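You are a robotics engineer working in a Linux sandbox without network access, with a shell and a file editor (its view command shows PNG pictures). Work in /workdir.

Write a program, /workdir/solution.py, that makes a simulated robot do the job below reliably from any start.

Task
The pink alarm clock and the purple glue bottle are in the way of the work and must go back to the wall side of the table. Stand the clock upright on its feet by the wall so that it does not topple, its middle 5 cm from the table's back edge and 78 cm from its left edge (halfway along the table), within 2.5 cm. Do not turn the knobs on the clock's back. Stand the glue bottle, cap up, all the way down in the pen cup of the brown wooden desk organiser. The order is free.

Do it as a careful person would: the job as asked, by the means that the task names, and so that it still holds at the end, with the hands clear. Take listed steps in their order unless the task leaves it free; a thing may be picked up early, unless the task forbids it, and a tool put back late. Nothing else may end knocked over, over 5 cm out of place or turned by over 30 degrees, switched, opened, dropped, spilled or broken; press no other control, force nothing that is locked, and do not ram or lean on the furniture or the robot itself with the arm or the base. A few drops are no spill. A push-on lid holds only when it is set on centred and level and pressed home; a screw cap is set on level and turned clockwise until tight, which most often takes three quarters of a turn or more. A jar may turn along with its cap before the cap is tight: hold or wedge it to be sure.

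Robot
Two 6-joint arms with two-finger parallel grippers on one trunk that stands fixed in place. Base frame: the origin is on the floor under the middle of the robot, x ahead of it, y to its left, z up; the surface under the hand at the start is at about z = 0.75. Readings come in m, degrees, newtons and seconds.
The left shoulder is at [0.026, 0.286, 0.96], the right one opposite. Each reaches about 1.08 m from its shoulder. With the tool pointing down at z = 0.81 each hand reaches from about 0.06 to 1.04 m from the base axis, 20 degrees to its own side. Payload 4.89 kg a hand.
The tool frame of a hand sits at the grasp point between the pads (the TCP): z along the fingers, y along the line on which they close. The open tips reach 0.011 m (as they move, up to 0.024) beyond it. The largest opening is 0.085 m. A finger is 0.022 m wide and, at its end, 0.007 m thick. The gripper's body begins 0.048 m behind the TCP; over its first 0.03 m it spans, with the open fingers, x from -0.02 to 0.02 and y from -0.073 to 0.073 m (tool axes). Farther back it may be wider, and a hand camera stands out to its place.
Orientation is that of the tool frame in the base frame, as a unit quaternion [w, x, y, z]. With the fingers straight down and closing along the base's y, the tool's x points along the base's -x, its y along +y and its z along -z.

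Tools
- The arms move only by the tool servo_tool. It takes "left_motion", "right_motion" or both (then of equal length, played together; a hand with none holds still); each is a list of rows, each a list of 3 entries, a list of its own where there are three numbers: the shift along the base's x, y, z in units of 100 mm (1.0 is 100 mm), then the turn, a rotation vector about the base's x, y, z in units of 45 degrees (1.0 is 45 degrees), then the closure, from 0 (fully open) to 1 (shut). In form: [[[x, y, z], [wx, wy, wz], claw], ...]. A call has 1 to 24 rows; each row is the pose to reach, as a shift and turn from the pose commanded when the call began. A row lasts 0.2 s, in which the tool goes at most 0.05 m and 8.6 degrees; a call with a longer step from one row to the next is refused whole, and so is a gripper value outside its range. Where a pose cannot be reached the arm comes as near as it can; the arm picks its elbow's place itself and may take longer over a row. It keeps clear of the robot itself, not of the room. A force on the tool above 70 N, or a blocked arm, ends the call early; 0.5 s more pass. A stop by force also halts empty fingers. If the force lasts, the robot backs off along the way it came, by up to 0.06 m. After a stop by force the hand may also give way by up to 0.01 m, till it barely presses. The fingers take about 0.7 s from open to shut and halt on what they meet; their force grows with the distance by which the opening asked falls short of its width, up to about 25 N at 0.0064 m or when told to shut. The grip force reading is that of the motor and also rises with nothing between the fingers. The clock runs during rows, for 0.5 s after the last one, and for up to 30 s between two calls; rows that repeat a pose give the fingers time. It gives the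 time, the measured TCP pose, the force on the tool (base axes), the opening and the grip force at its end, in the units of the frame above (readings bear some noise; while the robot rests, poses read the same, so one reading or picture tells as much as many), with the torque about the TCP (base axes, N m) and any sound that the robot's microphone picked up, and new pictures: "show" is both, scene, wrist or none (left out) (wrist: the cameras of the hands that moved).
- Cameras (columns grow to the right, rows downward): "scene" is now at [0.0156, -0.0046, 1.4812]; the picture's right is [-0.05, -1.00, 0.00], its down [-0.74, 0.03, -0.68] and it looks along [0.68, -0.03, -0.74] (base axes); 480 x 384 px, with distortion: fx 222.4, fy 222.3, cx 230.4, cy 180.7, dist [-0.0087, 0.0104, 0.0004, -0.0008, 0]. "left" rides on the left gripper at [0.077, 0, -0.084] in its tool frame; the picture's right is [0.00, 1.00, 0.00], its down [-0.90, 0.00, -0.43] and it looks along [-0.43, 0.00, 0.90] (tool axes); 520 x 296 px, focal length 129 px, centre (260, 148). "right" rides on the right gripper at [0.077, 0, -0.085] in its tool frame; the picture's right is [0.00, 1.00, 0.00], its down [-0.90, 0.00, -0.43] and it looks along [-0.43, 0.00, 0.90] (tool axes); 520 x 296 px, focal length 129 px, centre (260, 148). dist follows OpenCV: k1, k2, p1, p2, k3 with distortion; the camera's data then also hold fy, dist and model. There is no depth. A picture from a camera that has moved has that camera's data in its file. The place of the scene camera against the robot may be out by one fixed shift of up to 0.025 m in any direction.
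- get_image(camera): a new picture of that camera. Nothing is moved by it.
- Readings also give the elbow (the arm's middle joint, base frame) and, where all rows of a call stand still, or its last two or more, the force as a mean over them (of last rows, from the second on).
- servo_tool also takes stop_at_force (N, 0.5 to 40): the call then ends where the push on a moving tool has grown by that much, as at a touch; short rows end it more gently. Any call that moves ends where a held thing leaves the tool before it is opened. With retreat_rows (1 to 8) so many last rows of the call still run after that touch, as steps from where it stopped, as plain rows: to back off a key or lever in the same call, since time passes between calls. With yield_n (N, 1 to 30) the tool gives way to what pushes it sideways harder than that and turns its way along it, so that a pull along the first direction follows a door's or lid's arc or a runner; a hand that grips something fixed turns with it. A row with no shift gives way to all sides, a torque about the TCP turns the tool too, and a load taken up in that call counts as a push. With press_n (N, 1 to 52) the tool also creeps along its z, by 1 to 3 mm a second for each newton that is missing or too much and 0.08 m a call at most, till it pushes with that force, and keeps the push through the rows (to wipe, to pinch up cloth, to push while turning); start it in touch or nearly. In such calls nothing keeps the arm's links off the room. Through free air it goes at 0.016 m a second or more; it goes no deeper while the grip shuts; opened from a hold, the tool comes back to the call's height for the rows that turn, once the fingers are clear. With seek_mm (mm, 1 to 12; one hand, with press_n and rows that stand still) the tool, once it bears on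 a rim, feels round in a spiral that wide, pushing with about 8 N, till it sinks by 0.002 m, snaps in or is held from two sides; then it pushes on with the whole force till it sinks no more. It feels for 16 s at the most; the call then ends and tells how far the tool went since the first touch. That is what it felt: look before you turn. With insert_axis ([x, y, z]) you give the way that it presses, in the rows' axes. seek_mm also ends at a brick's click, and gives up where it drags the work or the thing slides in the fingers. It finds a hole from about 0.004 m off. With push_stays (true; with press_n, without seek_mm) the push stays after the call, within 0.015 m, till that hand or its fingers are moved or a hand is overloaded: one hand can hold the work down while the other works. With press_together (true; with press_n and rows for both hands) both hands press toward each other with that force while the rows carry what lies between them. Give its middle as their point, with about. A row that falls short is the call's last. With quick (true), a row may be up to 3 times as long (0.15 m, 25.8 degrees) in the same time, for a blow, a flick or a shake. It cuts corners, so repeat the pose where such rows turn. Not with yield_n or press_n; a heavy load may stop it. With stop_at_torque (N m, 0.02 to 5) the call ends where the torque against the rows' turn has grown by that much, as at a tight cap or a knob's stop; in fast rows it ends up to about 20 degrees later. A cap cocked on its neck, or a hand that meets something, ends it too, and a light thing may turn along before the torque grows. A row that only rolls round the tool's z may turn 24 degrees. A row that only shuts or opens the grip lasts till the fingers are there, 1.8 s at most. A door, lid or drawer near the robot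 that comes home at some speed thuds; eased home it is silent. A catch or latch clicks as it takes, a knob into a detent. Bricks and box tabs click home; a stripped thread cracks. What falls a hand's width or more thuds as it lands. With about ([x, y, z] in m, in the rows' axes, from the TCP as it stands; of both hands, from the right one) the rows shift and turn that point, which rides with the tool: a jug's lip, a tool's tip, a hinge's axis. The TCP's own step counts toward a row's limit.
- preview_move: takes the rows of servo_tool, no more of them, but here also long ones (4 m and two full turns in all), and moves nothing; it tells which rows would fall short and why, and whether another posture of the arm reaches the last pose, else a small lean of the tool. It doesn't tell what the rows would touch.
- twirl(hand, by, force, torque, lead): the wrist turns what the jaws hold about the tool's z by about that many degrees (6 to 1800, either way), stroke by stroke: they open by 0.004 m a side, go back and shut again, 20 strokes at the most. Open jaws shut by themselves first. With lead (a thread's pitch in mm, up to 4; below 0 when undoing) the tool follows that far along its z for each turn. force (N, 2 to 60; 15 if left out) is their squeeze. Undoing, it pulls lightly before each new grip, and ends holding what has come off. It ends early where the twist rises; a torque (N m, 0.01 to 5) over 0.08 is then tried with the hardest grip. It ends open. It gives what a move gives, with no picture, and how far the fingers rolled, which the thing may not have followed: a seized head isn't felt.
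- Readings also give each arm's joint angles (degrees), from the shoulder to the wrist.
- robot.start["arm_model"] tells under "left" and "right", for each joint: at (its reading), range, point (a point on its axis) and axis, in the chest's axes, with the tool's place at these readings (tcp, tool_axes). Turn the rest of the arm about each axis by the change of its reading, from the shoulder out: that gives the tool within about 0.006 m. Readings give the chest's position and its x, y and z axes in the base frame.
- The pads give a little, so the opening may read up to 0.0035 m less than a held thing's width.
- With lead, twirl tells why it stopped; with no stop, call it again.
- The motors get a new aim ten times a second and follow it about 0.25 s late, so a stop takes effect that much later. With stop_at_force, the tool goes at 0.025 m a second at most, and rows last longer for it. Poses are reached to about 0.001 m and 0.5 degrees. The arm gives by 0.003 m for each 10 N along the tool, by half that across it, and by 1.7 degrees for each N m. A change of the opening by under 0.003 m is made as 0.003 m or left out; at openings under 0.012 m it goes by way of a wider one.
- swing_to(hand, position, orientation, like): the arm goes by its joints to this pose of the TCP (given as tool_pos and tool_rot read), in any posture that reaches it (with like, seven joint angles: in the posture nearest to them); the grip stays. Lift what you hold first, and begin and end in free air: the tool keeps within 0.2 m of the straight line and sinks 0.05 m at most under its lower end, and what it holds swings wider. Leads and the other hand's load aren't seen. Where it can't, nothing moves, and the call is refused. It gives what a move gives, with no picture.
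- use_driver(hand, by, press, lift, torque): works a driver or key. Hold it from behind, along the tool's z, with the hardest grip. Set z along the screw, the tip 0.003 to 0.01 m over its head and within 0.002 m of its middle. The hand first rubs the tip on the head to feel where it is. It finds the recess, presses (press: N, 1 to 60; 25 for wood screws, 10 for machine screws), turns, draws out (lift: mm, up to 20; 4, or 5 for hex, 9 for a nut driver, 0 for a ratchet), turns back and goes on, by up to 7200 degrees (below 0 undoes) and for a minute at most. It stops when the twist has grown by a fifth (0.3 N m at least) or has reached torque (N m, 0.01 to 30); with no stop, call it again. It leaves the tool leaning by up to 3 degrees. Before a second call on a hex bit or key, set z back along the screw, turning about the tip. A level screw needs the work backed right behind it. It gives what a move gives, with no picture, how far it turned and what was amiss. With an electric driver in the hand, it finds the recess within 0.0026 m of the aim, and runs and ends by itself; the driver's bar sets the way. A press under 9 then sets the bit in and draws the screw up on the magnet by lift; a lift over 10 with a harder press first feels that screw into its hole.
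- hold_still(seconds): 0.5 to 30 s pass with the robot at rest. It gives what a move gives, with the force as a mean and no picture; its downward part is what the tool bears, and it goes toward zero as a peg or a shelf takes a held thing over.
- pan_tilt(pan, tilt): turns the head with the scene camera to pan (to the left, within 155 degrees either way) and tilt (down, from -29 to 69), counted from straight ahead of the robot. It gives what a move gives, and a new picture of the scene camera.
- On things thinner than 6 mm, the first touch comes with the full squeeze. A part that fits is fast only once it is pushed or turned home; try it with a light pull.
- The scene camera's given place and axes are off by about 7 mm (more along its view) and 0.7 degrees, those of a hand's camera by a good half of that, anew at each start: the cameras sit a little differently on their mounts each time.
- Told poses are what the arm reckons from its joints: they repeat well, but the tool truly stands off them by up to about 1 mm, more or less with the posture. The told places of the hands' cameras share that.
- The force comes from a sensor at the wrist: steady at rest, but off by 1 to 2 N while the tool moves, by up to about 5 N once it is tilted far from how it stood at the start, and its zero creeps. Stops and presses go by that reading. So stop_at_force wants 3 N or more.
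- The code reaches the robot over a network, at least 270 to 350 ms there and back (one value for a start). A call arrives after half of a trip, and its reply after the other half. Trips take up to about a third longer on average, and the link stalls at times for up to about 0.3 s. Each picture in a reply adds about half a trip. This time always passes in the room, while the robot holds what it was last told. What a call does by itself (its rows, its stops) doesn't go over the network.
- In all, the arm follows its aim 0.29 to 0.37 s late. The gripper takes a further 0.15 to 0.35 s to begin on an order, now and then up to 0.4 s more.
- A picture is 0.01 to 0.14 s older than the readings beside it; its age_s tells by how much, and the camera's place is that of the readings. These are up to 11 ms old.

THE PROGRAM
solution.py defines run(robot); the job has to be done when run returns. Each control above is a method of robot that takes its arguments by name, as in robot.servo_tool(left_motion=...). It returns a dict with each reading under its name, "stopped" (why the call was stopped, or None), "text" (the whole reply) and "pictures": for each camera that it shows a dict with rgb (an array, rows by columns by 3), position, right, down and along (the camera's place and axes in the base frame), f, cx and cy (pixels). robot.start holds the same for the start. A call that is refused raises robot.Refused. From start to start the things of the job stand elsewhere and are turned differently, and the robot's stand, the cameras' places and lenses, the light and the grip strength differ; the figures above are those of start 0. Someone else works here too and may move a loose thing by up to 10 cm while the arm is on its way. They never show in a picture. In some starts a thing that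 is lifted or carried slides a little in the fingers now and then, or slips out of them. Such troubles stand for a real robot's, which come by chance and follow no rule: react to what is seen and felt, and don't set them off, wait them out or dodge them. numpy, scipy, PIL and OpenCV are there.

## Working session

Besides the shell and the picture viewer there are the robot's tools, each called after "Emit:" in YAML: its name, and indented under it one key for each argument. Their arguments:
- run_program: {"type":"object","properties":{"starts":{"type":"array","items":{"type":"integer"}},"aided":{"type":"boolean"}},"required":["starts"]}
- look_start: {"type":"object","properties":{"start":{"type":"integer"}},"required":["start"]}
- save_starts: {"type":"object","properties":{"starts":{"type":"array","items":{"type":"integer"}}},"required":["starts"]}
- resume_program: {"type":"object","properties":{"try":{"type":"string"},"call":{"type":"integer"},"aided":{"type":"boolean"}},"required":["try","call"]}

Start 0 reads:
time_s: 0.0
left_tool_pos: [0.6751, 0.1225, 0.9843]
left_tool_rot: [-0.001, 0.0, 1.0, 0.0]
left_ft_force: [0.0, 0.0, 0.0]
left_moment: [0.0, 0.0, 0.0]
left_opening: 0.0853
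left_gripper_force: 0.0
left_joint angles: [14.5, 27.2, 0.0, 79.3, 106.5, 90.0, 14.5]
left_elbow: [0.247, 0.364, 1.3381]
right_tool_pos: [0.6585, -0.3736, 1.0657]
right_tool_rot: [0.0, 0.0, 1.0, -0.001]
right_ft_force: [0.0, 0.0, 0.0]
right_moment: [0.0, 0.0, 0.0]
right_opening: 0.0853
right_gripper_force: 0.0
right_joint angles: [-8.4, 13.4, 0.0, 86.2, 99.7, 90.1, -8.4]
right_elbow: [0.159, -0.4279, 1.373]
chest position: [-0.0, -0.0001, 0.96]
chest axes: [[1.0, -0.0002, 0.0], [0.0002, 1.0, 0.0], [0.0, 0.0, 1.0]]
head pan, tilt: [-2.6, 47.4]
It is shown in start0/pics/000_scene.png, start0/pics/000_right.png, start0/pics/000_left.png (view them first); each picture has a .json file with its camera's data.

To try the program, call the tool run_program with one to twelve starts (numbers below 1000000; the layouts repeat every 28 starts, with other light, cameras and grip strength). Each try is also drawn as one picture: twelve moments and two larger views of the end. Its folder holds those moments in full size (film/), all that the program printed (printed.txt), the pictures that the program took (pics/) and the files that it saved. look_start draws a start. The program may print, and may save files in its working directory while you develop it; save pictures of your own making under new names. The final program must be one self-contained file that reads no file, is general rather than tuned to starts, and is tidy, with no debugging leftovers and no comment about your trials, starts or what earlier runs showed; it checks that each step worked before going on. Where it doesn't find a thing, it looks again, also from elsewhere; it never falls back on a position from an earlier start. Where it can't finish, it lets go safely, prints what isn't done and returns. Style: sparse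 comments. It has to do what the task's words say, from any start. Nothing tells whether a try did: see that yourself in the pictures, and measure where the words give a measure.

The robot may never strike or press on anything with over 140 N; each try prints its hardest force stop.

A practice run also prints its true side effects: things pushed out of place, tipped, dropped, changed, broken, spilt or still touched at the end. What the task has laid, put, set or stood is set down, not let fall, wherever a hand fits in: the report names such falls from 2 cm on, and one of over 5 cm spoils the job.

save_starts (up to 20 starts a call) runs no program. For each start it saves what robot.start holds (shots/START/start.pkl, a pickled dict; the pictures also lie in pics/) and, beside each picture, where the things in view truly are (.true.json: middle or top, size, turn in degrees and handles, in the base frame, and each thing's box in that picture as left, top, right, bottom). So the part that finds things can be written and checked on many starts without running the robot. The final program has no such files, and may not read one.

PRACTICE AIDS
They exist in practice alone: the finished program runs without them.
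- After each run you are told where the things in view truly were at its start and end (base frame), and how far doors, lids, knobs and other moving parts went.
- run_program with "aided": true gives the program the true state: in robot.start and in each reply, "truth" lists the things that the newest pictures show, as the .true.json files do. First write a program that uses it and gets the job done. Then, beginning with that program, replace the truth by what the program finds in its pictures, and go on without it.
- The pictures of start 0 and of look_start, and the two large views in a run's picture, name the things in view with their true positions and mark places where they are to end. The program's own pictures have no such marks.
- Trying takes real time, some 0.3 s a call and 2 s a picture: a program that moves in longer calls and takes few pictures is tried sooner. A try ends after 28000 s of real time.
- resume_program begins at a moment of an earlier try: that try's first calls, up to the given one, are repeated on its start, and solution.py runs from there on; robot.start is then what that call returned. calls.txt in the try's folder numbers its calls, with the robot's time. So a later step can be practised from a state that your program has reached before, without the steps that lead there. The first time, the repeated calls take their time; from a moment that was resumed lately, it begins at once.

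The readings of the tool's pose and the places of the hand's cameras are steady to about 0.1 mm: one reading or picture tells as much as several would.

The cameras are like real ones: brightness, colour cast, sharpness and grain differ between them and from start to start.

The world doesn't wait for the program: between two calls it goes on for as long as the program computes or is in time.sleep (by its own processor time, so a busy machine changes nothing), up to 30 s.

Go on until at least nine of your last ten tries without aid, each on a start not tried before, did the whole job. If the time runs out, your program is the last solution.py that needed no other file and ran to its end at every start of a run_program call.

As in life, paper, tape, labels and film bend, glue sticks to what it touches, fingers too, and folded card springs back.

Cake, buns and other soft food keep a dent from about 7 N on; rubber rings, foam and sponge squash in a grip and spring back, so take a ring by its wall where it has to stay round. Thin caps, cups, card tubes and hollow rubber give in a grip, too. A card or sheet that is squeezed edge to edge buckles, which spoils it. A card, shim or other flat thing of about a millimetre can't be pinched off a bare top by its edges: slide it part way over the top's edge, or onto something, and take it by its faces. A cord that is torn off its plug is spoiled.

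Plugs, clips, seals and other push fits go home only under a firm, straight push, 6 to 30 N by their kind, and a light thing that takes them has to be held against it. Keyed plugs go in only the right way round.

```bash
cd /workdir; ls -laR . | head -60; cat start0/pics/*.json; nproc; free -g; python3 -c "import cv2, numpy, scipy; print(cv2.__version__, numpy.__version__, scipy.__version__)"; python3 --version; pip list 2>/dev/null
```

```text
.:
total 16
drwxr-xr-x  4 agent agent 4096 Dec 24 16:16 .
drwxr-xr-x 22 root  root  4096 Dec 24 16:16 ..
drwxr-xr-x  2 agent agent 4096 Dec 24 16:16 pics
drwxr-xr-x  3 agent agent 4096 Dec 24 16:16 start0

./pics:
total 8
drwxr-xr-x 2 agent agent 4096 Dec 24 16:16 .
drwxr-xr-x 4 agent agent 4096 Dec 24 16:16 ..

./start0:
total 12
drwxr-xr-x 3 agent agent 4096 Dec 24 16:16 .
drwxr-xr-x 4 agent agent 4096 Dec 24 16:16 ..
drwxr-xr-x 2 agent agent 4096 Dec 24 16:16 pics

./start0/pics:
total 780
drwxr-xr-x 2 agent agent   4096 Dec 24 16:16 .
drwxr-xr-x 3 agent agent   4096 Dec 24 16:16 ..
-rw-r--r-- 1 agent agent    194 Jan  1  1970 000_left.json
-rw-r--r-- 1 agent agent 246113 Jan  1  1970 000_left.png
-rw-r--r-- 1 agent agent    193 Jan  1  1970 000_right.json
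-rw-r--r-- 1 agent agent 267139 Jan  1  1970 000_right.png
-rw-r--r-- 1 agent agent    277 Jan  1  1970 000_scene.json
-rw-r--r-- 1 agent agent 257959 Jan  1  1970 000_scene.png
{"position": [0.5989, 0.123, 1.0688], "right": [-0.0008, 1.0, 0.0011], "down": [0.9035, 0.0002, 0.4285], "along": [0.4285, 0.0014, -0.9035], "f": 128.6, "cx": 260.0, "cy": 148.0, "age_s": 0.035}{"position": [0.5817, -0.3737, 1.1518], "right": [-0.001, 1.0, -0.0014], "down": [0.9029, 0.0015, 0.43], "along": [0.43, -0.0008, -0.9029], "f": 128.6, "cx": 260.0, "cy": 148.0, "age_s": 0.051}{"position": [0.0156, -0.0046, 1.4812], "right": [-0.046, -0.9989, 0.0], "down": [-0.7353, 0.0338, -0.6769], "along": [0.6762, -0.0311, -0.736], "f": 222.4, "cx": 230.4, "cy": 180.7, "fy": 222.3, "dist": [-0.0087, 0.0104, 0.0004, -0.0008, 0], "model": "radial", "age_s": 0.024}2
               total        used        free      shared  buff/cache   available
Mem:               3           0           3           0           0           3
Swap:              0           0           0
4.12.0 2.3.5 1.16.1
Python 3.13.15
```

View /workdir/start0/pics/000_scene.png

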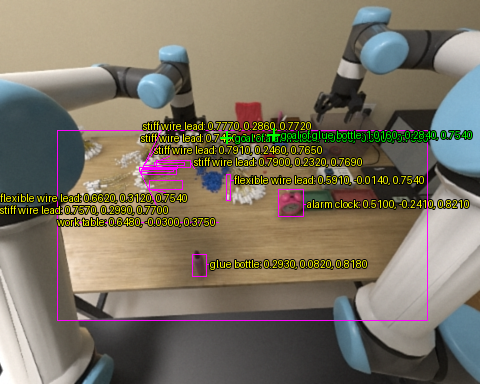

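View /workdir/start0/pics/000_right.png

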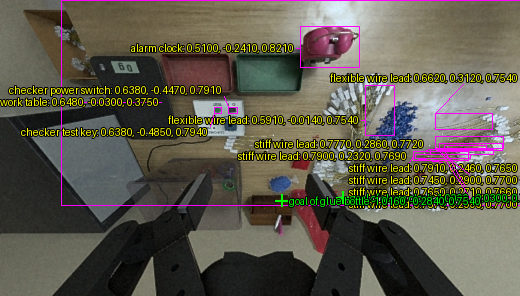

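View /workdir/start0/pics/000_left.png

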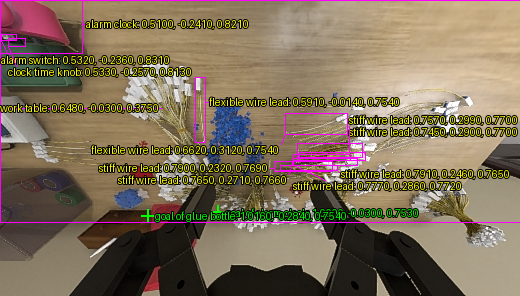

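Emit:
save_starts:
  starts: [0,1,2,3,4,5,6,7,8,9,10,11,12,13]

```text
shots/0: start.pkl, pics/000_scene.true.json, pics/000_right.true.json, pics/000_left.true.json
shots/1: start.pkl, pics/000_scene.true.json, pics/000_right.true.json, pics/000_left.true.json
shots/2: start.pkl, pics/000_scene.true.json, pics/000_right.true.json, pics/000_left.true.json
shots/3: start.pkl, pics/000_scene.true.json, pics/000_right.true.json, pics/000_left.true.json
shots/4: start.pkl, pics/000_scene.true.json, pics/000_right.true.json, pics/000_left.true.json
shots/5: start.pkl, pics/000_scene.true.json, pics/000_right.true.json, pics/000_left.true.json
shots/6: start.pkl, pics/000_scene.true.json, pics/000_right.true.json, pics/000_left.true.json
shots/7: start.pkl, pics/000_scene.true.json, pics/000_right.true.json, pics/000_left.true.json
shots/8: start.pkl, pics/000_scene.true.json, pics/000_right.true.json, pics/000_left.true.json
shots/9: start.pkl, pics/000_scene.true.json, pics/000_right.true.json, pics/000_left.true.json
shots/10: start.pkl, pics/000_scene.true.json, pics/000_right.true.json, pics/000_left.true.json
shots/11: start.pkl, pics/000_scene.true.json, pics/000_right.true.json, pics/000_left.true.json
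shots/12: start.pkl, pics/000_scene.true.json, pics/000_right.true.json, pics/000_left.true.json
shots/13: start.pkl, pics/000_scene.true.json, pics/000_right.true.json, pics/000_left.true.json
```

```bash
cd /workdir; ls -R shots/0; cat shots/0/pics/000_scene.true.json; echo; python3 -c "
import pickle
d=pickle.load(open('shots/0/start.pkl','rb'))
for k,v in d.items():
    if k=='pictures':
        for c,p in v.items():
            print(c,{a:(b.shape if hasattr(b,'shape') and b.ndim>1 else b) for a,b in p.items()})
    else: print(k,':',v)
"
```

```text
shots/0:
pics
start.pkl

shots/0/pics:
000_left.json
000_left.png
000_left.true.json
000_right.json
000_right.png
000_right.true.json
000_scene.json
000_scene.png
000_scene.true.json
{"time_s": 0.0, "things": [{"name": "alarm clock", "centre": [0.51, -0.241, 0.821], "size": [0.083, 0.052, 0.144], "yaw": -90.0, "tilt": 0, "foot_top_z": [0.749, 0.893], "box": [278, 189, 303, 216]}, {"name": "work table", "centre": [0.648, -0.03, 0.375], "size": [1.56, 0.797, 0.75], "yaw": -90.0, "tilt": 0, "foot_top_z": [0.0, 0.75], "box": [57, 130, 427, 320]}, {"name": "glue bottle", "centre": [0.293, 0.082, 0.818], "size": [0.031, 0.031, 0.137], "yaw": -15.0, "tilt": 0, "foot_top_z": [0.75, 0.887], "box": [192, 254, 206, 276]}, {"name": "organiser pen cup", "top": [1.016, -0.284, 0.754], "size": [0.044, 0.048], "yaw": -90.0}, {"name": "flexible wire lead", "centre": [0.591, -0.014, 0.754], "size": [0.011, 0.008, 0.024], "yaw": 80.0, "tilt": 90, "foot_top_z": [0.75, 0.758], "box": [226, 174, 230, 200]}, {"name": "checker power switch", "centre": [0.638, -0.447, 0.791], "moves": "turns", "axis": [1.0, 0.0, 0.0], "pivot": [0.638, -0.447, 0.79], "now": -12.0, "shut_open": [-12.0, 12.0]}, {"name": "stiff wire lead", "centre": [0.79, 0.232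, 0.769], "size": [0.032, 0.047, 0.15], "yaw": -173.0, "tilt": 99, "foot_top_z": [0.731, 0.806], "box": [156, 160, 190, 167]}, {"name": "checker test key", "centre": [0.638, -0.485, 0.794], "moves": "slides", "axis": [0.0, 0.0, -1.0], "now": -0.0, "shut_open": [0.0, 0.003]}, {"name": "stiff wire lead", "centre": [0.791, 0.246, 0.765], "size": [0.029, 0.024, 0.153], "yaw": 159.0, "tilt": 105, "foot_top_z": [0.727, 0.803], "box": [154, 162, 184, 165]}, {"name": "alarm switch", "centre": [0.532, -0.236, 0.831], "moves": "slides", "axis": [0.0, -1.0, 0.0], "now": 0.0, "shut_open": [0.0, 0.009]}, {"name": "flexible wire lead", "centre": [0.662, 0.312, 0.754], "size": [0.011, 0.008, 0.024], "yaw": 26.0, "tilt": 90, "foot_top_z": [0.75, 0.758], "box": [149, 180, 182, 189]}, {"name": "stiff wire lead", "centre": [0.745, 0.29, 0.77], "size": [0.07, 0.034, 0.133], "yaw": -11.0, "tilt": 93, "foot_top_z": [0.746, 0.793], "box": [141, 169, 176, 174]}, {"name": "stiff wire lead", "centre": [0.765, 0.271, 0.766], "size": [0.022, 0.032, 0.151], "yaw": -35.0, "tilt": 92, "foot_top_z": [0.751, 0.78]}, {"name": "clock time knob", "centre": [0.533, -0.257, 0.813], "moves": "turns", "axis": [1.0, 0.0, 0.0], "pivot": [0.53, -0.257, 0.813], "now": -0.0, "shut_open": [0.0, 360.0]}, {"name": "stiff wire lead", "centre": [0.777, 0.286, 0.772], "size": [0.031, 0.03, 0.15], "yaw": -168.0, "tilt": 86, "foot_top_z": [0.745, 0.799], "box": [143, 165, 177, 168]}, {"name": "stiff wire lead", "centre": [0.757, 0.299, 0.77], "size": [0.033, 0.03, 0.148], "yaw": -167.0, "tilt": 88, "foot_top_z": [0.747, 0.794], "box": [139, 167, 173, 171]}]}
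stopped : None
text : time_s: 0.0
left_tool_pos: [0.6751, 0.1225, 0.9843]
left_tool_rot: [-0.001, 0.0, 1.0, 0.0]
left_ft_force: [0.0, 0.0, 0.0]
left_moment: [0.0, 0.0, 0.0]
left_opening: 0.0853
left_gripper_force: 0.0
left_joint angles: [14.5, 27.2, 0.0, 79.3, 106.5, 90.0, 14.5]
left_elbow: [0.247, 0.364, 1.3381]
right_tool_pos: [0.6585, -0.3736, 1.0657]
right_tool_rot: [0.0, 0.0, 1.0, -0.001]
right_ft_force: [0.0, 0.0, 0.0]
right_moment: [0.0, 0.0, 0.0]
right_opening: 0.0853
right_gripper_force: 0.0
right_joint angles: [-8.4, 13.4, 0.0, 86.2, 99.7, 90.1, -8.4]
right_elbow: [0.159, -0.4279, 1.373]
chest position: [-0.0, -0.0001, 0.96]
chest axes: [[1.0, -0.0002, 0.0], [0.0002, 1.0, 0.0], [0.0, 0.0, 1.0]]
head pan, tilt: [-2.6, 47.4]
time_s : 0.0
left_tool_pos : [0.6751, 0.1225, 0.9843]
left_tool_rot : [-0.001, 0.0, 1.0, 0.0]
left_ft_force : [0.0, 0.0, 0.0]
left_moment : [0.0, 0.0, 0.0]
left_opening : 0.0853
left_gripper_force : 0.0
left_joint angles : [14.5, 27.2, 0.0, 79.3, 106.5, 90.0, 14.5]
left_elbow : [0.247, 0.364, 1.3381]
right_tool_pos : [0.6585, -0.3736, 1.0657]
right_tool_rot : [0.0, 0.0, 1.0, -0.001]
right_ft_force : [0.0, 0.0, 0.0]
right_moment : [0.0, 0.0, 0.0]
right_opening : 0.0853
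right_gripper_force : 0.0
right_joint angles : [-8.4, 13.4, 0.0, 86.2, 99.7, 90.1, -8.4]
right_elbow : [0.159, -0.4279, 1.373]
chest position : [-0.0, -0.0001, 0.96]
chest axes : [[1.0, -0.0002, 0.0], [0.0002, 1.0, 0.0], [0.0, 0.0, 1.0]]
head pan, tilt : [-2.6, 47.4]
scene {'position': array([ 0.0156, -0.0046,  1.4812]), 'right': array([-0.046 , -0.9989,  0.    ]), 'down': array([-0.7353,  0.0338, -0.6769]), 'along': array([ 0.6762, -0.0311, -0.736 ]), 'f': 222.4, 'cx': 230.4, 'cy': 180.7, 'fy': 222.3, 'dist': array([-0.0087,  0.0104,  0.0004, -0.0008,  0.    ]), 'model': 'radial', 'age_s': 0.024, 'rgb': (384, 480, 3)}
right {'position': array([ 0.5817, -0.3737,  1.1518]), 'right': array([-0.001 ,  1.    , -0.0014]), 'down': array([0.9029, 0.0015, 0.43  ]), 'along': array([ 4.300e-01, -8.000e-04, -9.029e-01]), 'f': 128.6, 'cx': 260.0, 'cy': 148.0, 'age_s': 0.051, 'rgb': (296, 520, 3)}
left {'position': array([0.5989, 0.123 , 1.0688]), 'right': array([-8.0e-04,  1.0e+00,  1.1e-03]), 'down': array([9.035e-01, 2.000e-04, 4.285e-01]), 'along': array([ 0.4285,  0.0014, -0.9035]), 'f': 128.6, 'cx': 260.0, 'cy': 148.0, 'age_s': 0.035, 'rgb': (296, 520, 3)}
arm_model : {'left': {'at': [14.5, 27.23, 0.0, 79.29, 106.45, 90.03, 14.49], 'range': [[-170.0, 170.0], [-95.0, 112.0], [0.0, 0.0], [2.0, 164.0], [-66.0, 273.0], [-170.0, 170.0], [-175.0, 175.0]], 'point': [[0.06, 0.42, 0.0], [0.0255, 0.2864, 0.0], [0.0255, 0.2864, 0.0], [0.2466, 0.3645, 0.3779], [0.6104, 0.2704, 0.2664], [0.5786, 0.1475, 0.2664], [0.6753, 0.1225, 0.1663]], 'axis': [[0.0, 0.0, -1.0], [0.2504, 0.9681, 0.0], [0.0, 0.0, 0.0], [0.2504, 0.9681, 0.0], [-0.2504, -0.9681, 0.0], [0.9681, -0.2504, -0.0012], [0.0011, -0.0008, 1.0]], 'slides': [False, False, False, False, False, False, False], 'tcp': [0.6752, 0.1226, 0.0242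], 'tool_axes': [[-1.0, 0.0002, 0.0011], [0.0002, 1.0, 0.0008], [-0.0011, 0.0008, -1.0]]}, 'right': {'at': [-8.42, 13.44, 0.0, 86.21, 99.68, 90.07, -8.43], 'range': [[-170.0, 170.0], [-95.0, 112.0], [0.0, 0.0], [2.0, 164.0], [-66.0, 273.0], [-170.0, 170.0], [-175.0, 175.0]], 'point': [[0.06, -0.42, 0.0], [0.0802, -0.2835, 0.0], [0.0802, -0.2835, 0.0], [0.1587, -0.4275, 0.4134], [0.541, -0.4841, 0.3476], [0.5596, -0.3585, 0.3476], [0.6586, -0.3733, 0.2477]], 'axis': [[0.0, 0.0, 1.0], [0.1464, 0.9892, 0.0], [0.0, 0.0, 0.0], [0.1464, 0.9892, 0.0], [-0.1464, -0.9892, 0.0], [-0.9892, 0.1464, -0.0005], [0.0003, -0.0012, -1.0]], 'slides': [False, False, False, False, False, False, False], 'tcp': [0.6586, -0.3734, 0.1056], 'tool_axes': [[-1.0, -0.0001, -0.0003], [-0.0001, 1.0, -0.0012], [0.0003, -0.0012, -1.0]]}}
```

Emit:
save_starts:
  starts: [14,15,16,17]

```text
shots/14: start.pkl, pics/000_scene.true.json, pics/000_right.true.json, pics/000_left.true.json
shots/15: start.pkl, pics/000_scene.true.json, pics/000_right.true.json, pics/000_left.true.json
shots/16: start.pkl, pics/000_scene.true.json, pics/000_right.true.json, pics/000_left.true.json
shots/17: start.pkl, pics/000_scene.true.json, pics/000_right.true.json, pics/000_left.true.json
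```

```bash
cd /workdir; cat > truth.py <<'E'
import json,pickle,glob
def truth(s):
    T={}
    for c in ('scene','left','right'):
        for t in json.load(open(f'shots/{s}/pics/000_{c}.true.json'))['things']:
            T.setdefault(t['name'],t)
    return T
def start(s): return pickle.load(open(f'shots/{s}/start.pkl','rb'))
if __name__=='__main__':
  for s in range(18):
    T=truth(s); d=start(s)
    print(s, 'L',d['left_tool_pos'],'R',d['right_tool_pos'],d['head pan, tilt'], d['chest position'])
    for n in ('alarm clock','glue bottle','organiser pen cup','work table'):
        t=T.get(n)
        print('   ',n,{k:v for k,v in t.items() if k not in('name',)} if t else None)
E
python3 truth.py
python3 -c "
from truth import *
import collections
print(collections.Counter(n for s in range(18) for n in truth(s)))
import cv2,numpy as np
for k in range(3):
    ims=[cv2.resize(start(s)['pictures']['scene']['rgb'][:,:,::-1],None,fx=1.3,fy=1.3,interpolation=cv2.INTER_CUBIC) for s in range(6*k,6*k+6)]
    cv2.imwrite(f'/tmp/m{k}.png',np.vstack([np.hstack(ims[:3]),np.hstack(ims[3:])]))
"
```

```text
0 L [0.6751, 0.1225, 0.9843] R [0.6585, -0.3736, 1.0657] [-2.6, 47.4] [-0.0, -0.0001, 0.96]
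    alarm clock {'centre': [0.51, -0.241, 0.821], 'size': [0.083, 0.052, 0.144], 'yaw': -90.0, 'tilt': 0, 'foot_top_z': [0.749, 0.893], 'box': [278, 189, 303, 216]}
    glue bottle {'centre': [0.293, 0.082, 0.818], 'size': [0.031, 0.031, 0.137], 'yaw': -15.0, 'tilt': 0, 'foot_top_z': [0.75, 0.887], 'box': [192, 254, 206, 276]}
    organiser pen cup {'top': [1.016, -0.284, 0.754], 'size': [0.044, 0.048], 'yaw': -90.0}
    work table {'centre': [0.648, -0.03, 0.375], 'size': [1.56, 0.797, 0.75], 'yaw': -90.0, 'tilt': 0, 'foot_top_z': [0.0, 0.75], 'box': [57, 130, 427, 320]}
1 L [0.5291, 0.1843, 1.0754] R [0.5276, -0.1895, 1.0615] [6.0, 47.1] [-0.0001, -0.0, 0.96]
    alarm clock {'centre': [0.51, -0.091, 0.821], 'size': [0.083, 0.052, 0.144], 'yaw': -90.0, 'tilt': 0, 'foot_top_z': [0.749, 0.893], 'box': [258, 192, 281, 220]}
    glue bottle {'centre': [0.354, 0.021, 0.818], 'size': [0.031, 0.031, 0.137], 'yaw': 148.0, 'tilt': 0, 'foot_top_z': [0.75, 0.887], 'box': [230, 231, 241, 252]}
    organiser pen cup {'top': [1.016, -0.134, 0.754], 'size': [0.044, 0.048], 'yaw': -90.0}
    work table {'centre': [0.649, 0.12, 0.375], 'size': [1.56, 0.797, 0.75], 'yaw': -90.0, 'tilt': 0, 'foot_top_z': [0.0, 0.75], 'box': [-9, 123, 456, 321]}
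2 L [0.5368, 0.1608, 1.0637] R [0.6553, -0.3848, 1.0266] [6.9, 59.3] [-0.0, 0.0001, 0.96]
    alarm clock {'centre': [0.46, -0.091, 0.821], 'size': [0.083, 0.052, 0.144], 'yaw': -90.0, 'tilt': 0, 'foot_top_z': [0.749, 0.893], 'box': [262, 152, 286, 180]}
    glue bottle {'centre': [0.328, -0.082, 0.818], 'size': [0.031, 0.031, 0.137], 'yaw': -136.0, 'tilt': 0, 'foot_top_z': [0.75, 0.887], 'box': [262, 188, 276, 210]}
    organiser pen cup {'top': [0.966, -0.134, 0.754], 'size': [0.044, 0.048], 'yaw': -90.0}
    work table {'centre': [0.599, 0.12, 0.375], 'size': [1.56, 0.797, 0.75], 'yaw': -90.0, 'tilt': 0, 'foot_top_z': [0.0, 0.75], 'box': [14, 71, 428, 257]}
3 L [0.6888, 0.2567, 1.0322] R [0.59, -0.2686, 0.9727] [5.2, 57.6] [0.0001, -0.0, 0.9598]
    alarm clock {'centre': [0.46, -0.141, 0.821], 'size': [0.083, 0.052, 0.144], 'yaw': -90.0, 'tilt': 0, 'foot_top_z': [0.749, 0.893], 'box': [272, 159, 299, 188]}
    glue bottle {'centre': [0.423, 0.136, 0.818], 'size': [0.031, 0.031, 0.137], 'yaw': 127.0, 'tilt': 0, 'foot_top_z': [0.75, 0.887], 'box': [196, 165, 208, 188]}
    organiser pen cup {'top': [0.966, -0.184, 0.754], 'size': [0.044, 0.048], 'yaw': -90.0}
    work table {'centre': [0.599, 0.07, 0.375], 'size': [1.56, 0.797, 0.75], 'yaw': -90.0, 'tilt': 0, 'foot_top_z': [0.0, 0.75], 'box': [-28, 79, 452, 272]}
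4 L [0.6832, 0.2417, 0.9926] R [0.6696, -0.3395, 0.9909] [9.7, 53.9] [-0.0002, -0.0002, 0.9601]
    alarm clock {'centre': [0.46, -0.091, 0.821], 'size': [0.083, 0.052, 0.144], 'yaw': -90.0, 'tilt': 0, 'foot_top_z': [0.749, 0.893], 'box': [275, 183, 303, 212]}
    glue bottle {'centre': [0.392, 0.139, 0.818], 'size': [0.031, 0.031, 0.137], 'yaw': -168.0, 'tilt': 0, 'foot_top_z': [0.75, 0.887], 'box': [212, 194, 222, 216]}
    organiser pen cup {'top': [0.966, -0.134, 0.754], 'size': [0.044, 0.048], 'yaw': -90.0}
    work table {'centre': [0.599, 0.12, 0.375], 'size': [1.56, 0.797, 0.75], 'yaw': -90.0, 'tilt': 0, 'foot_top_z': [0.0, 0.75], 'box': [-16, 96, 466, 309]}
5 L [0.5406, 0.1469, 1.055] R [0.6601, -0.3688, 0.9819] [6.3, 50.2] [-0.0001, 0.0, 0.9601]
    alarm clock {'centre': [0.46, -0.091, 0.821], 'size': [0.083, 0.052, 0.144], 'yaw': -90.0, 'tilt': 0, 'foot_top_z': [0.749, 0.893], 'box': [261, 187, 285, 214]}
    glue bottle {'centre': [0.27, -0.063, 0.818], 'size': [0.031, 0.031, 0.137], 'yaw': 150.0, 'tilt': 0, 'foot_top_z': [0.75, 0.887], 'box': [257, 238, 270, 259]}
    organiser pen cup {'top': [0.966, -0.134, 0.754], 'size': [0.044, 0.048], 'yaw': -90.0}
    work table {'centre': [0.599, 0.12, 0.375], 'size': [1.56, 0.797, 0.75], 'yaw': -90.0, 'tilt': 0, 'foot_top_z': [0.0, 0.75], 'box': [23, 114, 424, 296]}
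6 L [0.6756, 0.368, 1.0012] R [0.5663, -0.2367, 1.0609] [6.4, 57.1] [0.0001, 0.0002, 0.9601]
    alarm clock {'centre': [0.46, -0.091, 0.821], 'size': [0.083, 0.052, 0.144], 'yaw': -90.0, 'tilt': 0, 'foot_top_z': [0.749, 0.893], 'box': [264, 159, 289, 186]}
    glue bottle {'centre': [0.276, 0.215, 0.818], 'size': [0.031, 0.031, 0.137], 'yaw': 32.0, 'tilt': 0, 'foot_top_z': [0.75, 0.887], 'box': [175, 199, 190, 221]}
    organiser pen cup {'top': [0.966, -0.134, 0.754], 'size': [0.044, 0.048], 'yaw': -90.0}
    work table {'centre': [0.599, 0.12, 0.375], 'size': [1.56, 0.797, 0.75], 'yaw': -90.0, 'tilt': 0, 'foot_top_z': [0.0, 0.75], 'box': [-10, 83, 449, 268]}
7 L [0.6449, 0.3417, 1.0507] R [0.5611, -0.2631, 1.0436] [-21.1, 49.3] [-0.0001, 0.0001, 0.9601]
    alarm clock {'centre': [0.46, -0.041, 0.821], 'size': [0.083, 0.052, 0.144], 'yaw': -90.0, 'tilt': 0, 'foot_top_z': [0.749, 0.893], 'box': [178, 196, 202, 224]}
    glue bottle {'centre': [0.38, 0.086, 0.818], 'size': [0.031, 0.031, 0.137], 'yaw': -32.0, 'tilt': 0, 'foot_top_z': [0.75, 0.887], 'box': [151, 228, 167, 250]}
    organiser pen cup {'top': [0.966, -0.084, 0.754], 'size': [0.044, 0.048], 'yaw': -90.0}
    work table {'centre': [0.599, 0.17, 0.375], 'size': [1.56, 0.797, 0.75], 'yaw': -90.0, 'tilt': 0, 'foot_top_z': [0.0, 0.75], 'box': [-34, 119, 340, 351]}
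8 L [0.5532, 0.0888, 1.0765] R [0.5131, -0.3357, 1.0462] [-7.1, 56.5] [-0.0001, -0.0001, 0.96]
    alarm clock {'centre': [0.46, -0.291, 0.821], 'size': [0.083, 0.052, 0.144], 'yaw': -90.0, 'tilt': 0, 'foot_top_z': [0.749, 0.893], 'box': [279, 155, 305, 186]}
    glue bottle {'centre': [0.314, 0.107, 0.818], 'size': [0.031, 0.031, 0.137], 'yaw': -147.0, 'tilt': 0, 'foot_top_z': [0.75, 0.887], 'box': [169, 212, 185, 234]}
    organiser pen cup {'top': [0.966, -0.334, 0.754], 'size': [0.044, 0.048], 'yaw': -90.0}
    work table {'centre': [0.599, -0.08, 0.375], 'size': [1.56, 0.797, 0.75], 'yaw': -90.0, 'tilt': 0, 'foot_top_z': [0.0, 0.75], 'box': [-28, 84, 462, 295]}
9 L [0.5943, 0.3093, 1.0344] R [0.5599, -0.2468, 1.035] [6.3, 50.1] [0.0001, -0.0, 0.9599]
    alarm clock {'centre': [0.46, -0.091, 0.821], 'size': [0.083, 0.052, 0.144], 'yaw': -90.0, 'tilt': 0, 'foot_top_z': [0.749, 0.893], 'box': [261, 188, 286, 216]}
    glue bottle {'centre': [0.365, 0.145, 0.818], 'size': [0.031, 0.031, 0.137], 'yaw': 1.0, 'tilt': 0, 'foot_top_z': [0.75, 0.887], 'box': [198, 207, 209, 229]}
    organiser pen cup {'top': [0.966, -0.134, 0.754], 'size': [0.044, 0.048], 'yaw': -90.0}
    work table {'centre': [0.599, 0.12, 0.375], 'size': [1.56, 0.797, 0.75], 'yaw': -90.0, 'tilt': 0, 'foot_top_z': [0.0, 0.75], 'box': [35, 113, 458, 306]}
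10 L [0.6041, 0.1938, 1.0092] R [0.5143, -0.2228, 1.0453] [6.8, 56.2] [-0.0001, 0.0001, 0.96]
    alarm clock {'centre': [0.46, -0.091, 0.821], 'size': [0.083, 0.052, 0.144], 'yaw': -90.0, 'tilt': 0, 'foot_top_z': [0.749, 0.893], 'box': [260, 167, 283, 192]}
    glue bottle {'centre': [0.378, 0.122, 0.818], 'size': [0.031, 0.031, 0.137], 'yaw': -44.0, 'tilt': 0, 'foot_top_z': [0.75, 0.887], 'box': [208, 182, 218, 202]}
    organiser pen cup {'top': [0.966, -0.134, 0.754], 'size': [0.044, 0.048], 'yaw': -90.0}
    work table {'centre': [0.599, 0.12, 0.375], 'size': [1.56, 0.797, 0.75], 'yaw': -90.0, 'tilt': 0, 'foot_top_z': [0.0, 0.75], 'box': [58, 95, 442, 274]}
11 L [0.5228, 0.2025, 1.0122] R [0.5695, -0.217, 1.0095] [9.1, 48.9] [-0.0001, 0.0001, 0.9599]
    alarm clock {'centre': [0.46, -0.091, 0.821], 'size': [0.083, 0.052, 0.144], 'yaw': -90.0, 'tilt': 0, 'foot_top_z': [0.749, 0.893], 'box': [271, 199, 297, 227]}
    glue bottle {'centre': [0.276, 0.018, 0.818], 'size': [0.031, 0.031, 0.137], 'yaw': -176.0, 'tilt': 0, 'foot_top_z': [0.75, 0.887], 'box': [241, 250, 252, 270]}
    organiser pen cup {'top': [0.966, -0.134, 0.754], 'size': [0.044, 0.048], 'yaw': -90.0}
    work table {'centre': [0.599, 0.12, 0.375], 'size': [1.56, 0.797, 0.75], 'yaw': -90.0, 'tilt': 0, 'foot_top_z': [0.0, 0.75], 'box': [9, 118, 486, 330]}
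12 L [0.6407, 0.3053, 0.9926] R [0.5709, -0.2425, 1.0018] [7.3, 54.7] [-0.0001, -0.0, 0.96]
    alarm clock {'centre': [0.46, -0.091, 0.821], 'size': [0.083, 0.052, 0.144], 'yaw': -90.0, 'tilt': 0, 'foot_top_z': [0.749, 0.893], 'box': [264, 171, 289, 199]}
    glue bottle {'centre': [0.421, 0.188, 0.818], 'size': [0.031, 0.031, 0.137], 'yaw': -179.0, 'tilt': 0, 'foot_top_z': [0.75, 0.887], 'box': [192, 176, 204, 198]}
    organiser pen cup {'top': [0.966, -0.134, 0.754], 'size': [0.044, 0.048], 'yaw': -90.0}
    work table {'centre': [0.599, 0.12, 0.375], 'size': [1.56, 0.797, 0.75], 'yaw': -90.0, 'tilt': 0, 'foot_top_z': [0.0, 0.75], 'box': [-13, 93, 452, 287]}
13 L [0.5936, 0.2948, 1.0377] R [0.6601, -0.2528, 1.0057] [-27.0, 61.9] [0.0, 0.0001, 0.9601]
    alarm clock {'centre': [0.46, -0.041, 0.821], 'size': [0.083, 0.052, 0.144], 'yaw': -90.0, 'tilt': 0, 'foot_top_z': [0.749, 0.893], 'box': [157, 149, 184, 178]}
    glue bottle {'centre': [0.344, 0.128, 0.818], 'size': [0.031, 0.031, 0.137], 'yaw': -110.0, 'tilt': 0, 'foot_top_z': [0.75, 0.887], 'box': [123, 199, 145, 218]}
    organiser pen cup {'top': [0.966, -0.084, 0.754], 'size': [0.044, 0.048], 'yaw': -90.0}
    work table {'centre': [0.599, 0.17, 0.375], 'size': [1.56, 0.797, 0.75], 'yaw': -90.0, 'tilt': 0, 'foot_top_z': [0.0, 0.75], 'box': [-32, 60, 286, 311]}
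14 L [0.5892, 0.3507, 0.989] R [0.695, -0.2581, 0.9999] [8.3, 53.2] [0.0, -0.0, 0.96]
    alarm clock {'centre': [0.46, -0.091, 0.821], 'size': [0.083, 0.052, 0.144], 'yaw': -90.0, 'tilt': 0, 'foot_top_z': [0.749, 0.893], 'box': [268, 176, 295, 206]}
    glue bottle {'centre': [0.268, 0.275, 0.818], 'size': [0.031, 0.031, 0.137], 'yaw': -103.0, 'tilt': 0, 'foot_top_z': [0.75, 0.887], 'box': [148, 217, 167, 241]}
    organiser pen cup {'top': [0.966, -0.134, 0.754], 'size': [0.044, 0.048], 'yaw': -90.0}
    work table {'centre': [0.599, 0.12, 0.375], 'size': [1.56, 0.797, 0.75], 'yaw': -90.0, 'tilt': 0, 'foot_top_z': [0.0, 0.75], 'box': [34, 93, 450, 301]}
15 L [0.5449, 0.2742, 1.0108] R [0.6363, -0.2617, 1.0029] [7.8, 51.4] [-0.0002, 0.0, 0.9601]
    alarm clock {'centre': [0.46, -0.091, 0.821], 'size': [0.083, 0.052, 0.144], 'yaw': -90.0, 'tilt': 0, 'foot_top_z': [0.749, 0.893], 'box': [265, 186, 290, 212]}
    glue bottle {'centre': [0.326, 0.153, 0.818], 'size': [0.031, 0.031, 0.137], 'yaw': 151.0, 'tilt': 0, 'foot_top_z': [0.75, 0.887], 'box': [199, 213, 211, 234]}
    organiser pen cup {'top': [0.966, -0.134, 0.754], 'size': [0.044, 0.048], 'yaw': -90.0}
    work table {'centre': [0.599, 0.12, 0.375], 'size': [1.56, 0.797, 0.75], 'yaw': -90.0, 'tilt': 0, 'foot_top_z': [0.0, 0.75], 'box': [30, 113, 442, 302]}
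16 L [0.5227, 0.2025, 1.0467] R [0.6679, -0.302, 0.9922] [3.0, 60.0] [0.0, -0.0002, 0.9601]
    alarm clock {'centre': [0.46, -0.141, 0.821], 'size': [0.083, 0.052, 0.144], 'yaw': -90.0, 'tilt': 0, 'foot_top_z': [0.749, 0.893], 'box': [266, 149, 290, 176]}
    glue bottle {'centre': [0.371, 0.238, 0.818], 'size': [0.031, 0.031, 0.137], 'yaw': 19.0, 'tilt': 0, 'foot_top_z': [0.75, 0.887], 'box': [170, 167, 184, 188]}
    organiser pen cup {'top': [0.966, -0.184, 0.754], 'size': [0.044, 0.048], 'yaw': -90.0}
    work table {'centre': [0.599, 0.07, 0.375], 'size': [1.56, 0.797, 0.75], 'yaw': -90.0, 'tilt': 0, 'foot_top_z': [0.0, 0.75], 'box': [18, 82, 412, 242]}
17 L [0.5517, 0.3718, 1.0168] R [0.6924, -0.2006, 0.9861] [-16.4, 46.5] [0.0002, 0.0, 0.96]
    alarm clock {'centre': [0.46, -0.041, 0.821], 'size': [0.083, 0.052, 0.144], 'yaw': -90.0, 'tilt': 0, 'foot_top_z': [0.749, 0.893], 'box': [177, 210, 207, 244]}
    glue bottle {'centre': [0.431, 0.284, 0.818], 'size': [0.031, 0.031, 0.137], 'yaw': 139.0, 'tilt': 0, 'foot_top_z': [0.75, 0.887], 'box': [65, 252, 94, 279]}
    organiser pen cup {'top': [0.966, -0.084, 0.754], 'size': [0.044, 0.048], 'yaw': -90.0}
    work table {'centre': [0.599, 0.17, 0.375], 'size': [1.56, 0.797, 0.75], 'yaw': -90.0, 'tilt': 0, 'foot_top_z': [0.0, 0.75], 'box': [-30, 121, 336, 389]}
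Counter({'alarm clock': 18, 'work table': 18, 'glue bottle': 18, 'organiser pen cup': 18, 'flexible wire lead': 17, 'checker power switch': 17, 'checker test key': 17, 'clip checker': 15, 'pass tray': 10, 'clock time knob': 8, 'glue bottle cap': 8, 'rework tray': 8, 'stiff wire lead': 7, 'alarm switch': 6, 'insulating tape roll': 6, 'banded lead hank': 4, 'smoky storage box': 4, 'clock alarm knob': 4, 'retainer clip': 3})
```

View /tmp/m0.png

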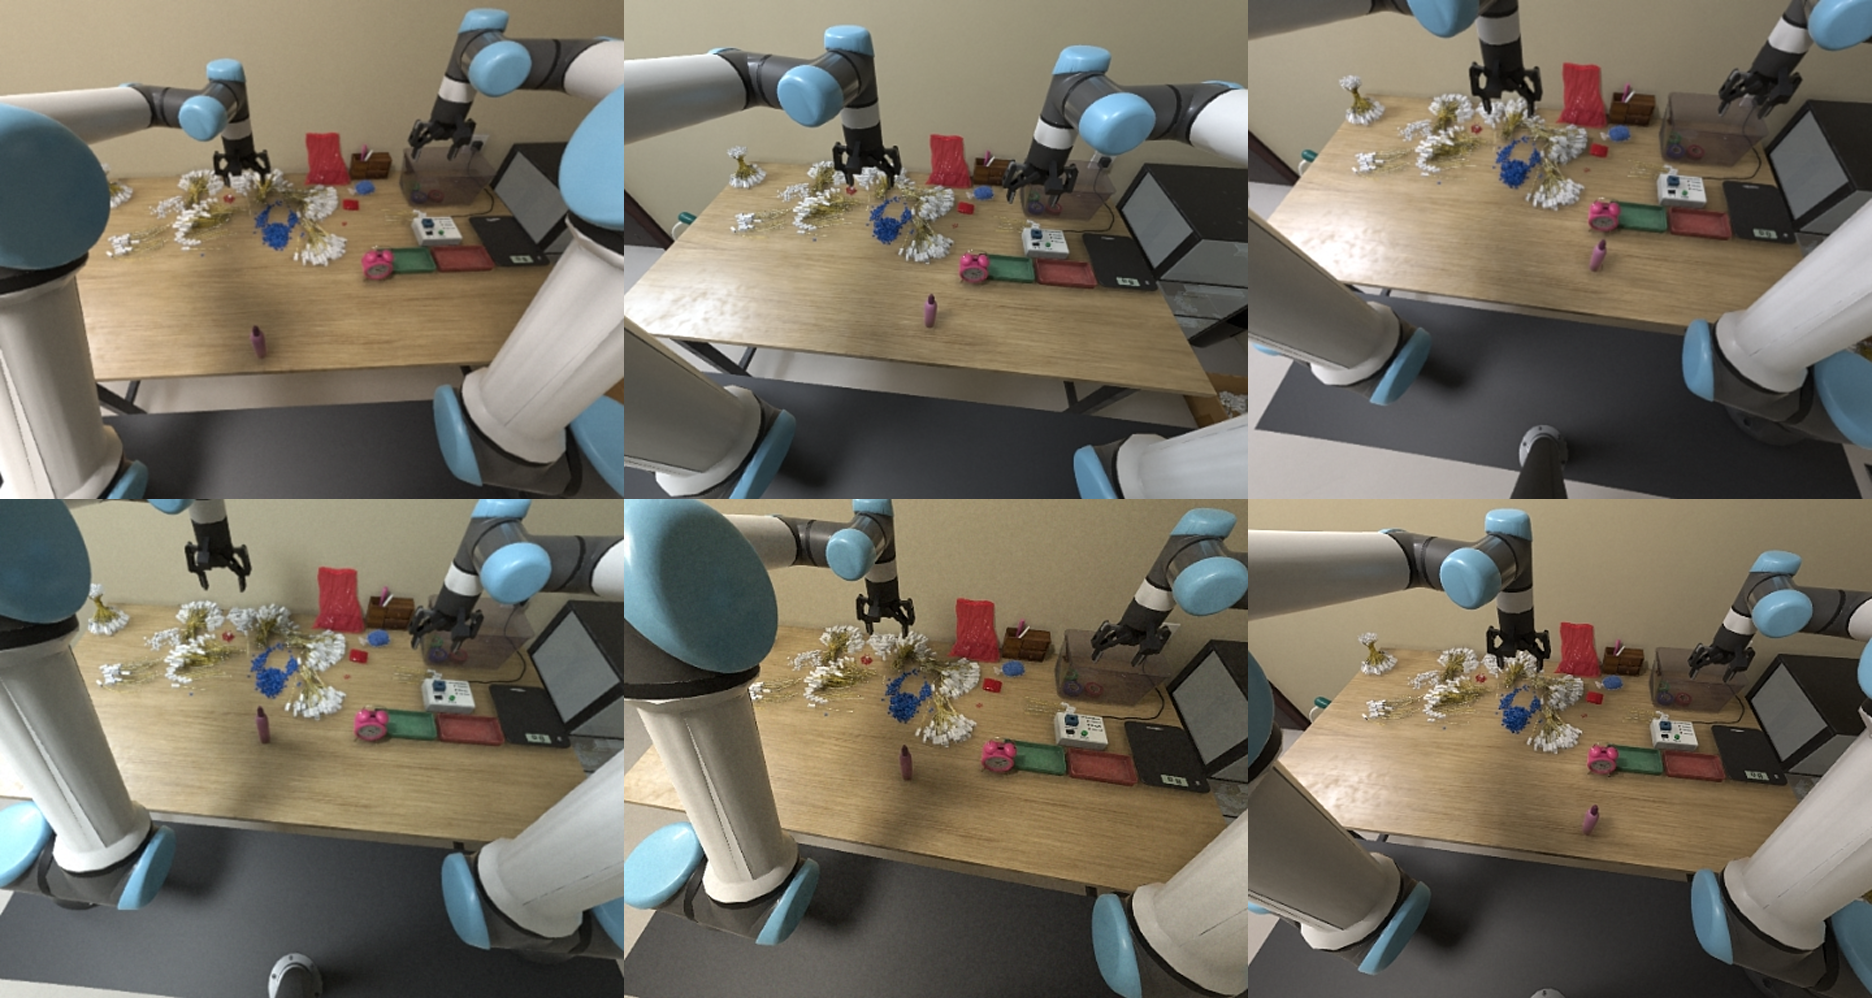

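View /tmp/m2.png

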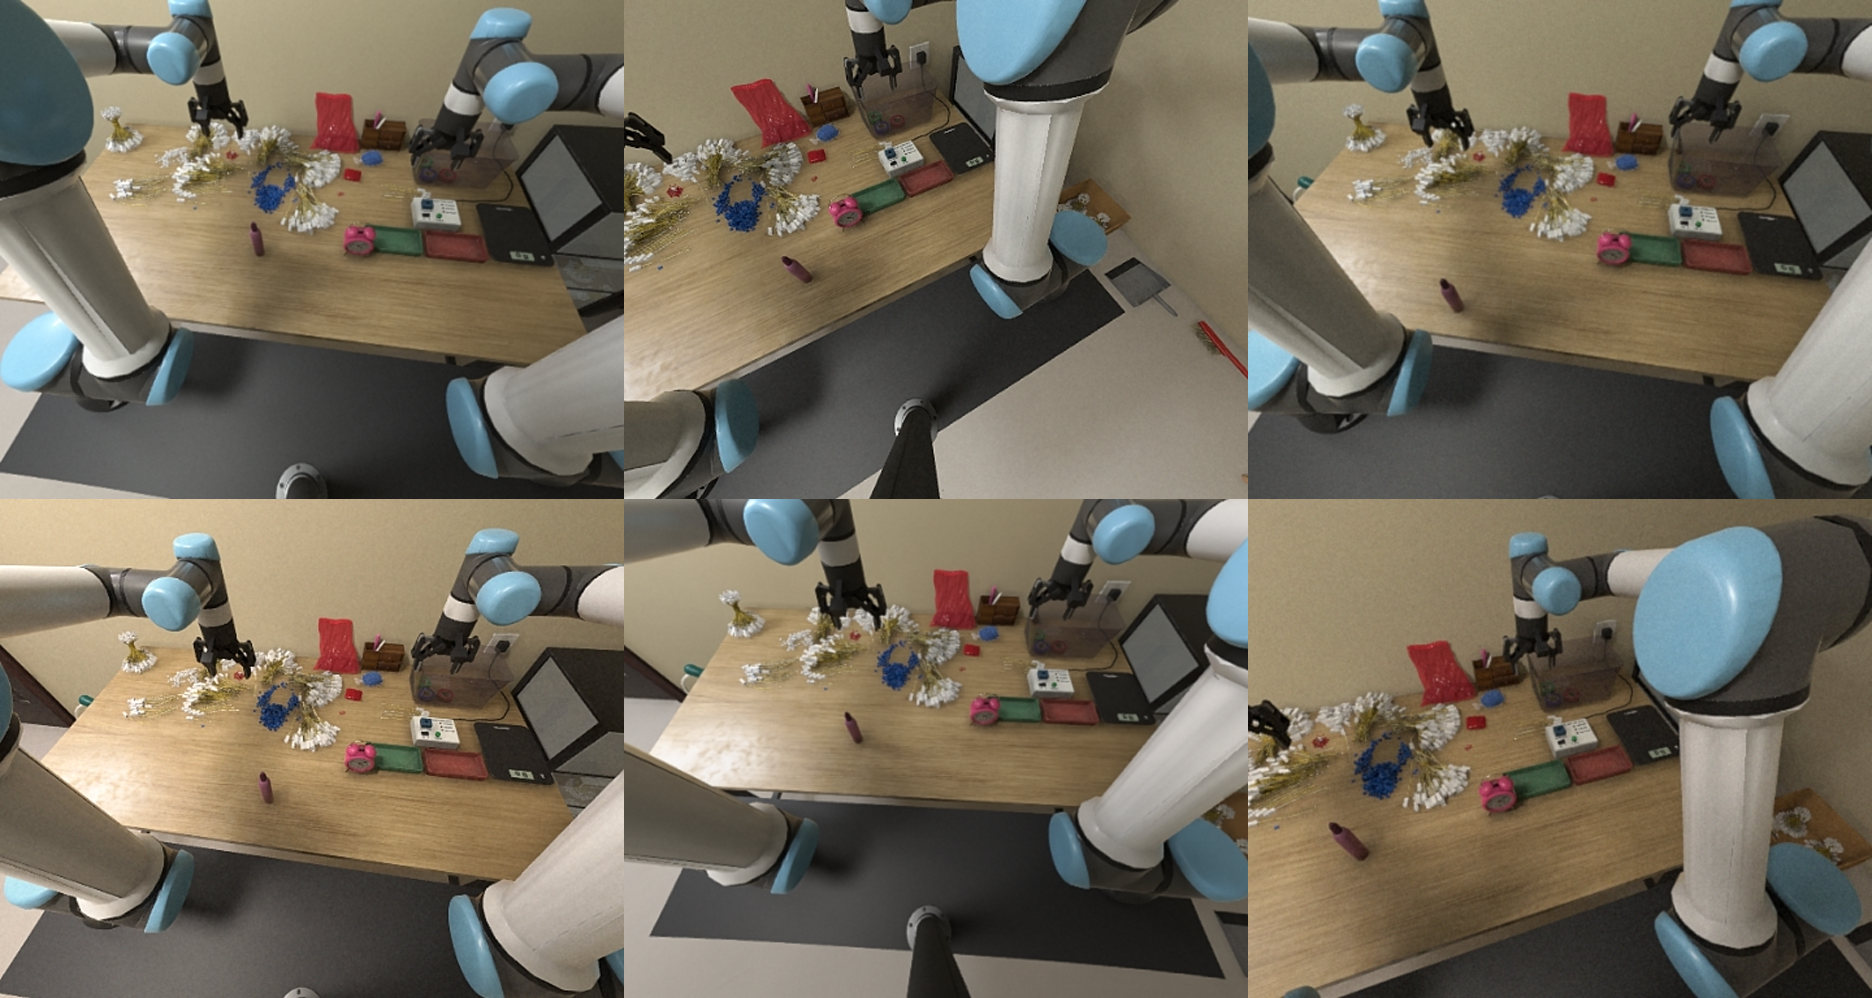

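Emit:
look_start:
  start: 4

```text
time_s: 0.0
left_tool_pos: [0.6832, 0.2417, 0.9926]
left_tool_rot: [0.0, 0.001, 1.0, 0.001]
left_ft_force: [0.0, 0.0, 0.0]
left_moment: [0.0, 0.0, 0.0]
left_opening: 0.0851
left_gripper_force: 0.1
left_joint angles: [4.0, 22.2, 0.0, 85.5, 107.6, 90.1, 3.9]
left_elbow: [0.22, 0.4021, 1.3541]
right_tool_pos: [0.6696, -0.3395, 0.9909]
right_tool_rot: [0.0, 0.0, 1.0, 0.0]
right_ft_force: [0.0, 0.0, 0.0]
right_moment: [0.0, 0.0, 0.0]
right_opening: 0.0851
right_gripper_force: 0.0
right_joint angles: [-5.0, 17.9, 0.0, 91.7, 109.6, 90.0, -5.0]
right_elbow: [0.1909, -0.4251, 1.364]
chest position: [-0.0002, -0.0002, 0.9601]
chest axes: [[1.0, -0.0002, 0.0], [0.0002, 1.0, 0.0], [0.0, 0.0, 1.0]]
head pan, tilt: [9.7, 53.9]
pictures: runs/003_start4/pics/000_scene.png, runs/003_start4/pics/000_right.png, runs/003_start4/pics/000_left.png
```

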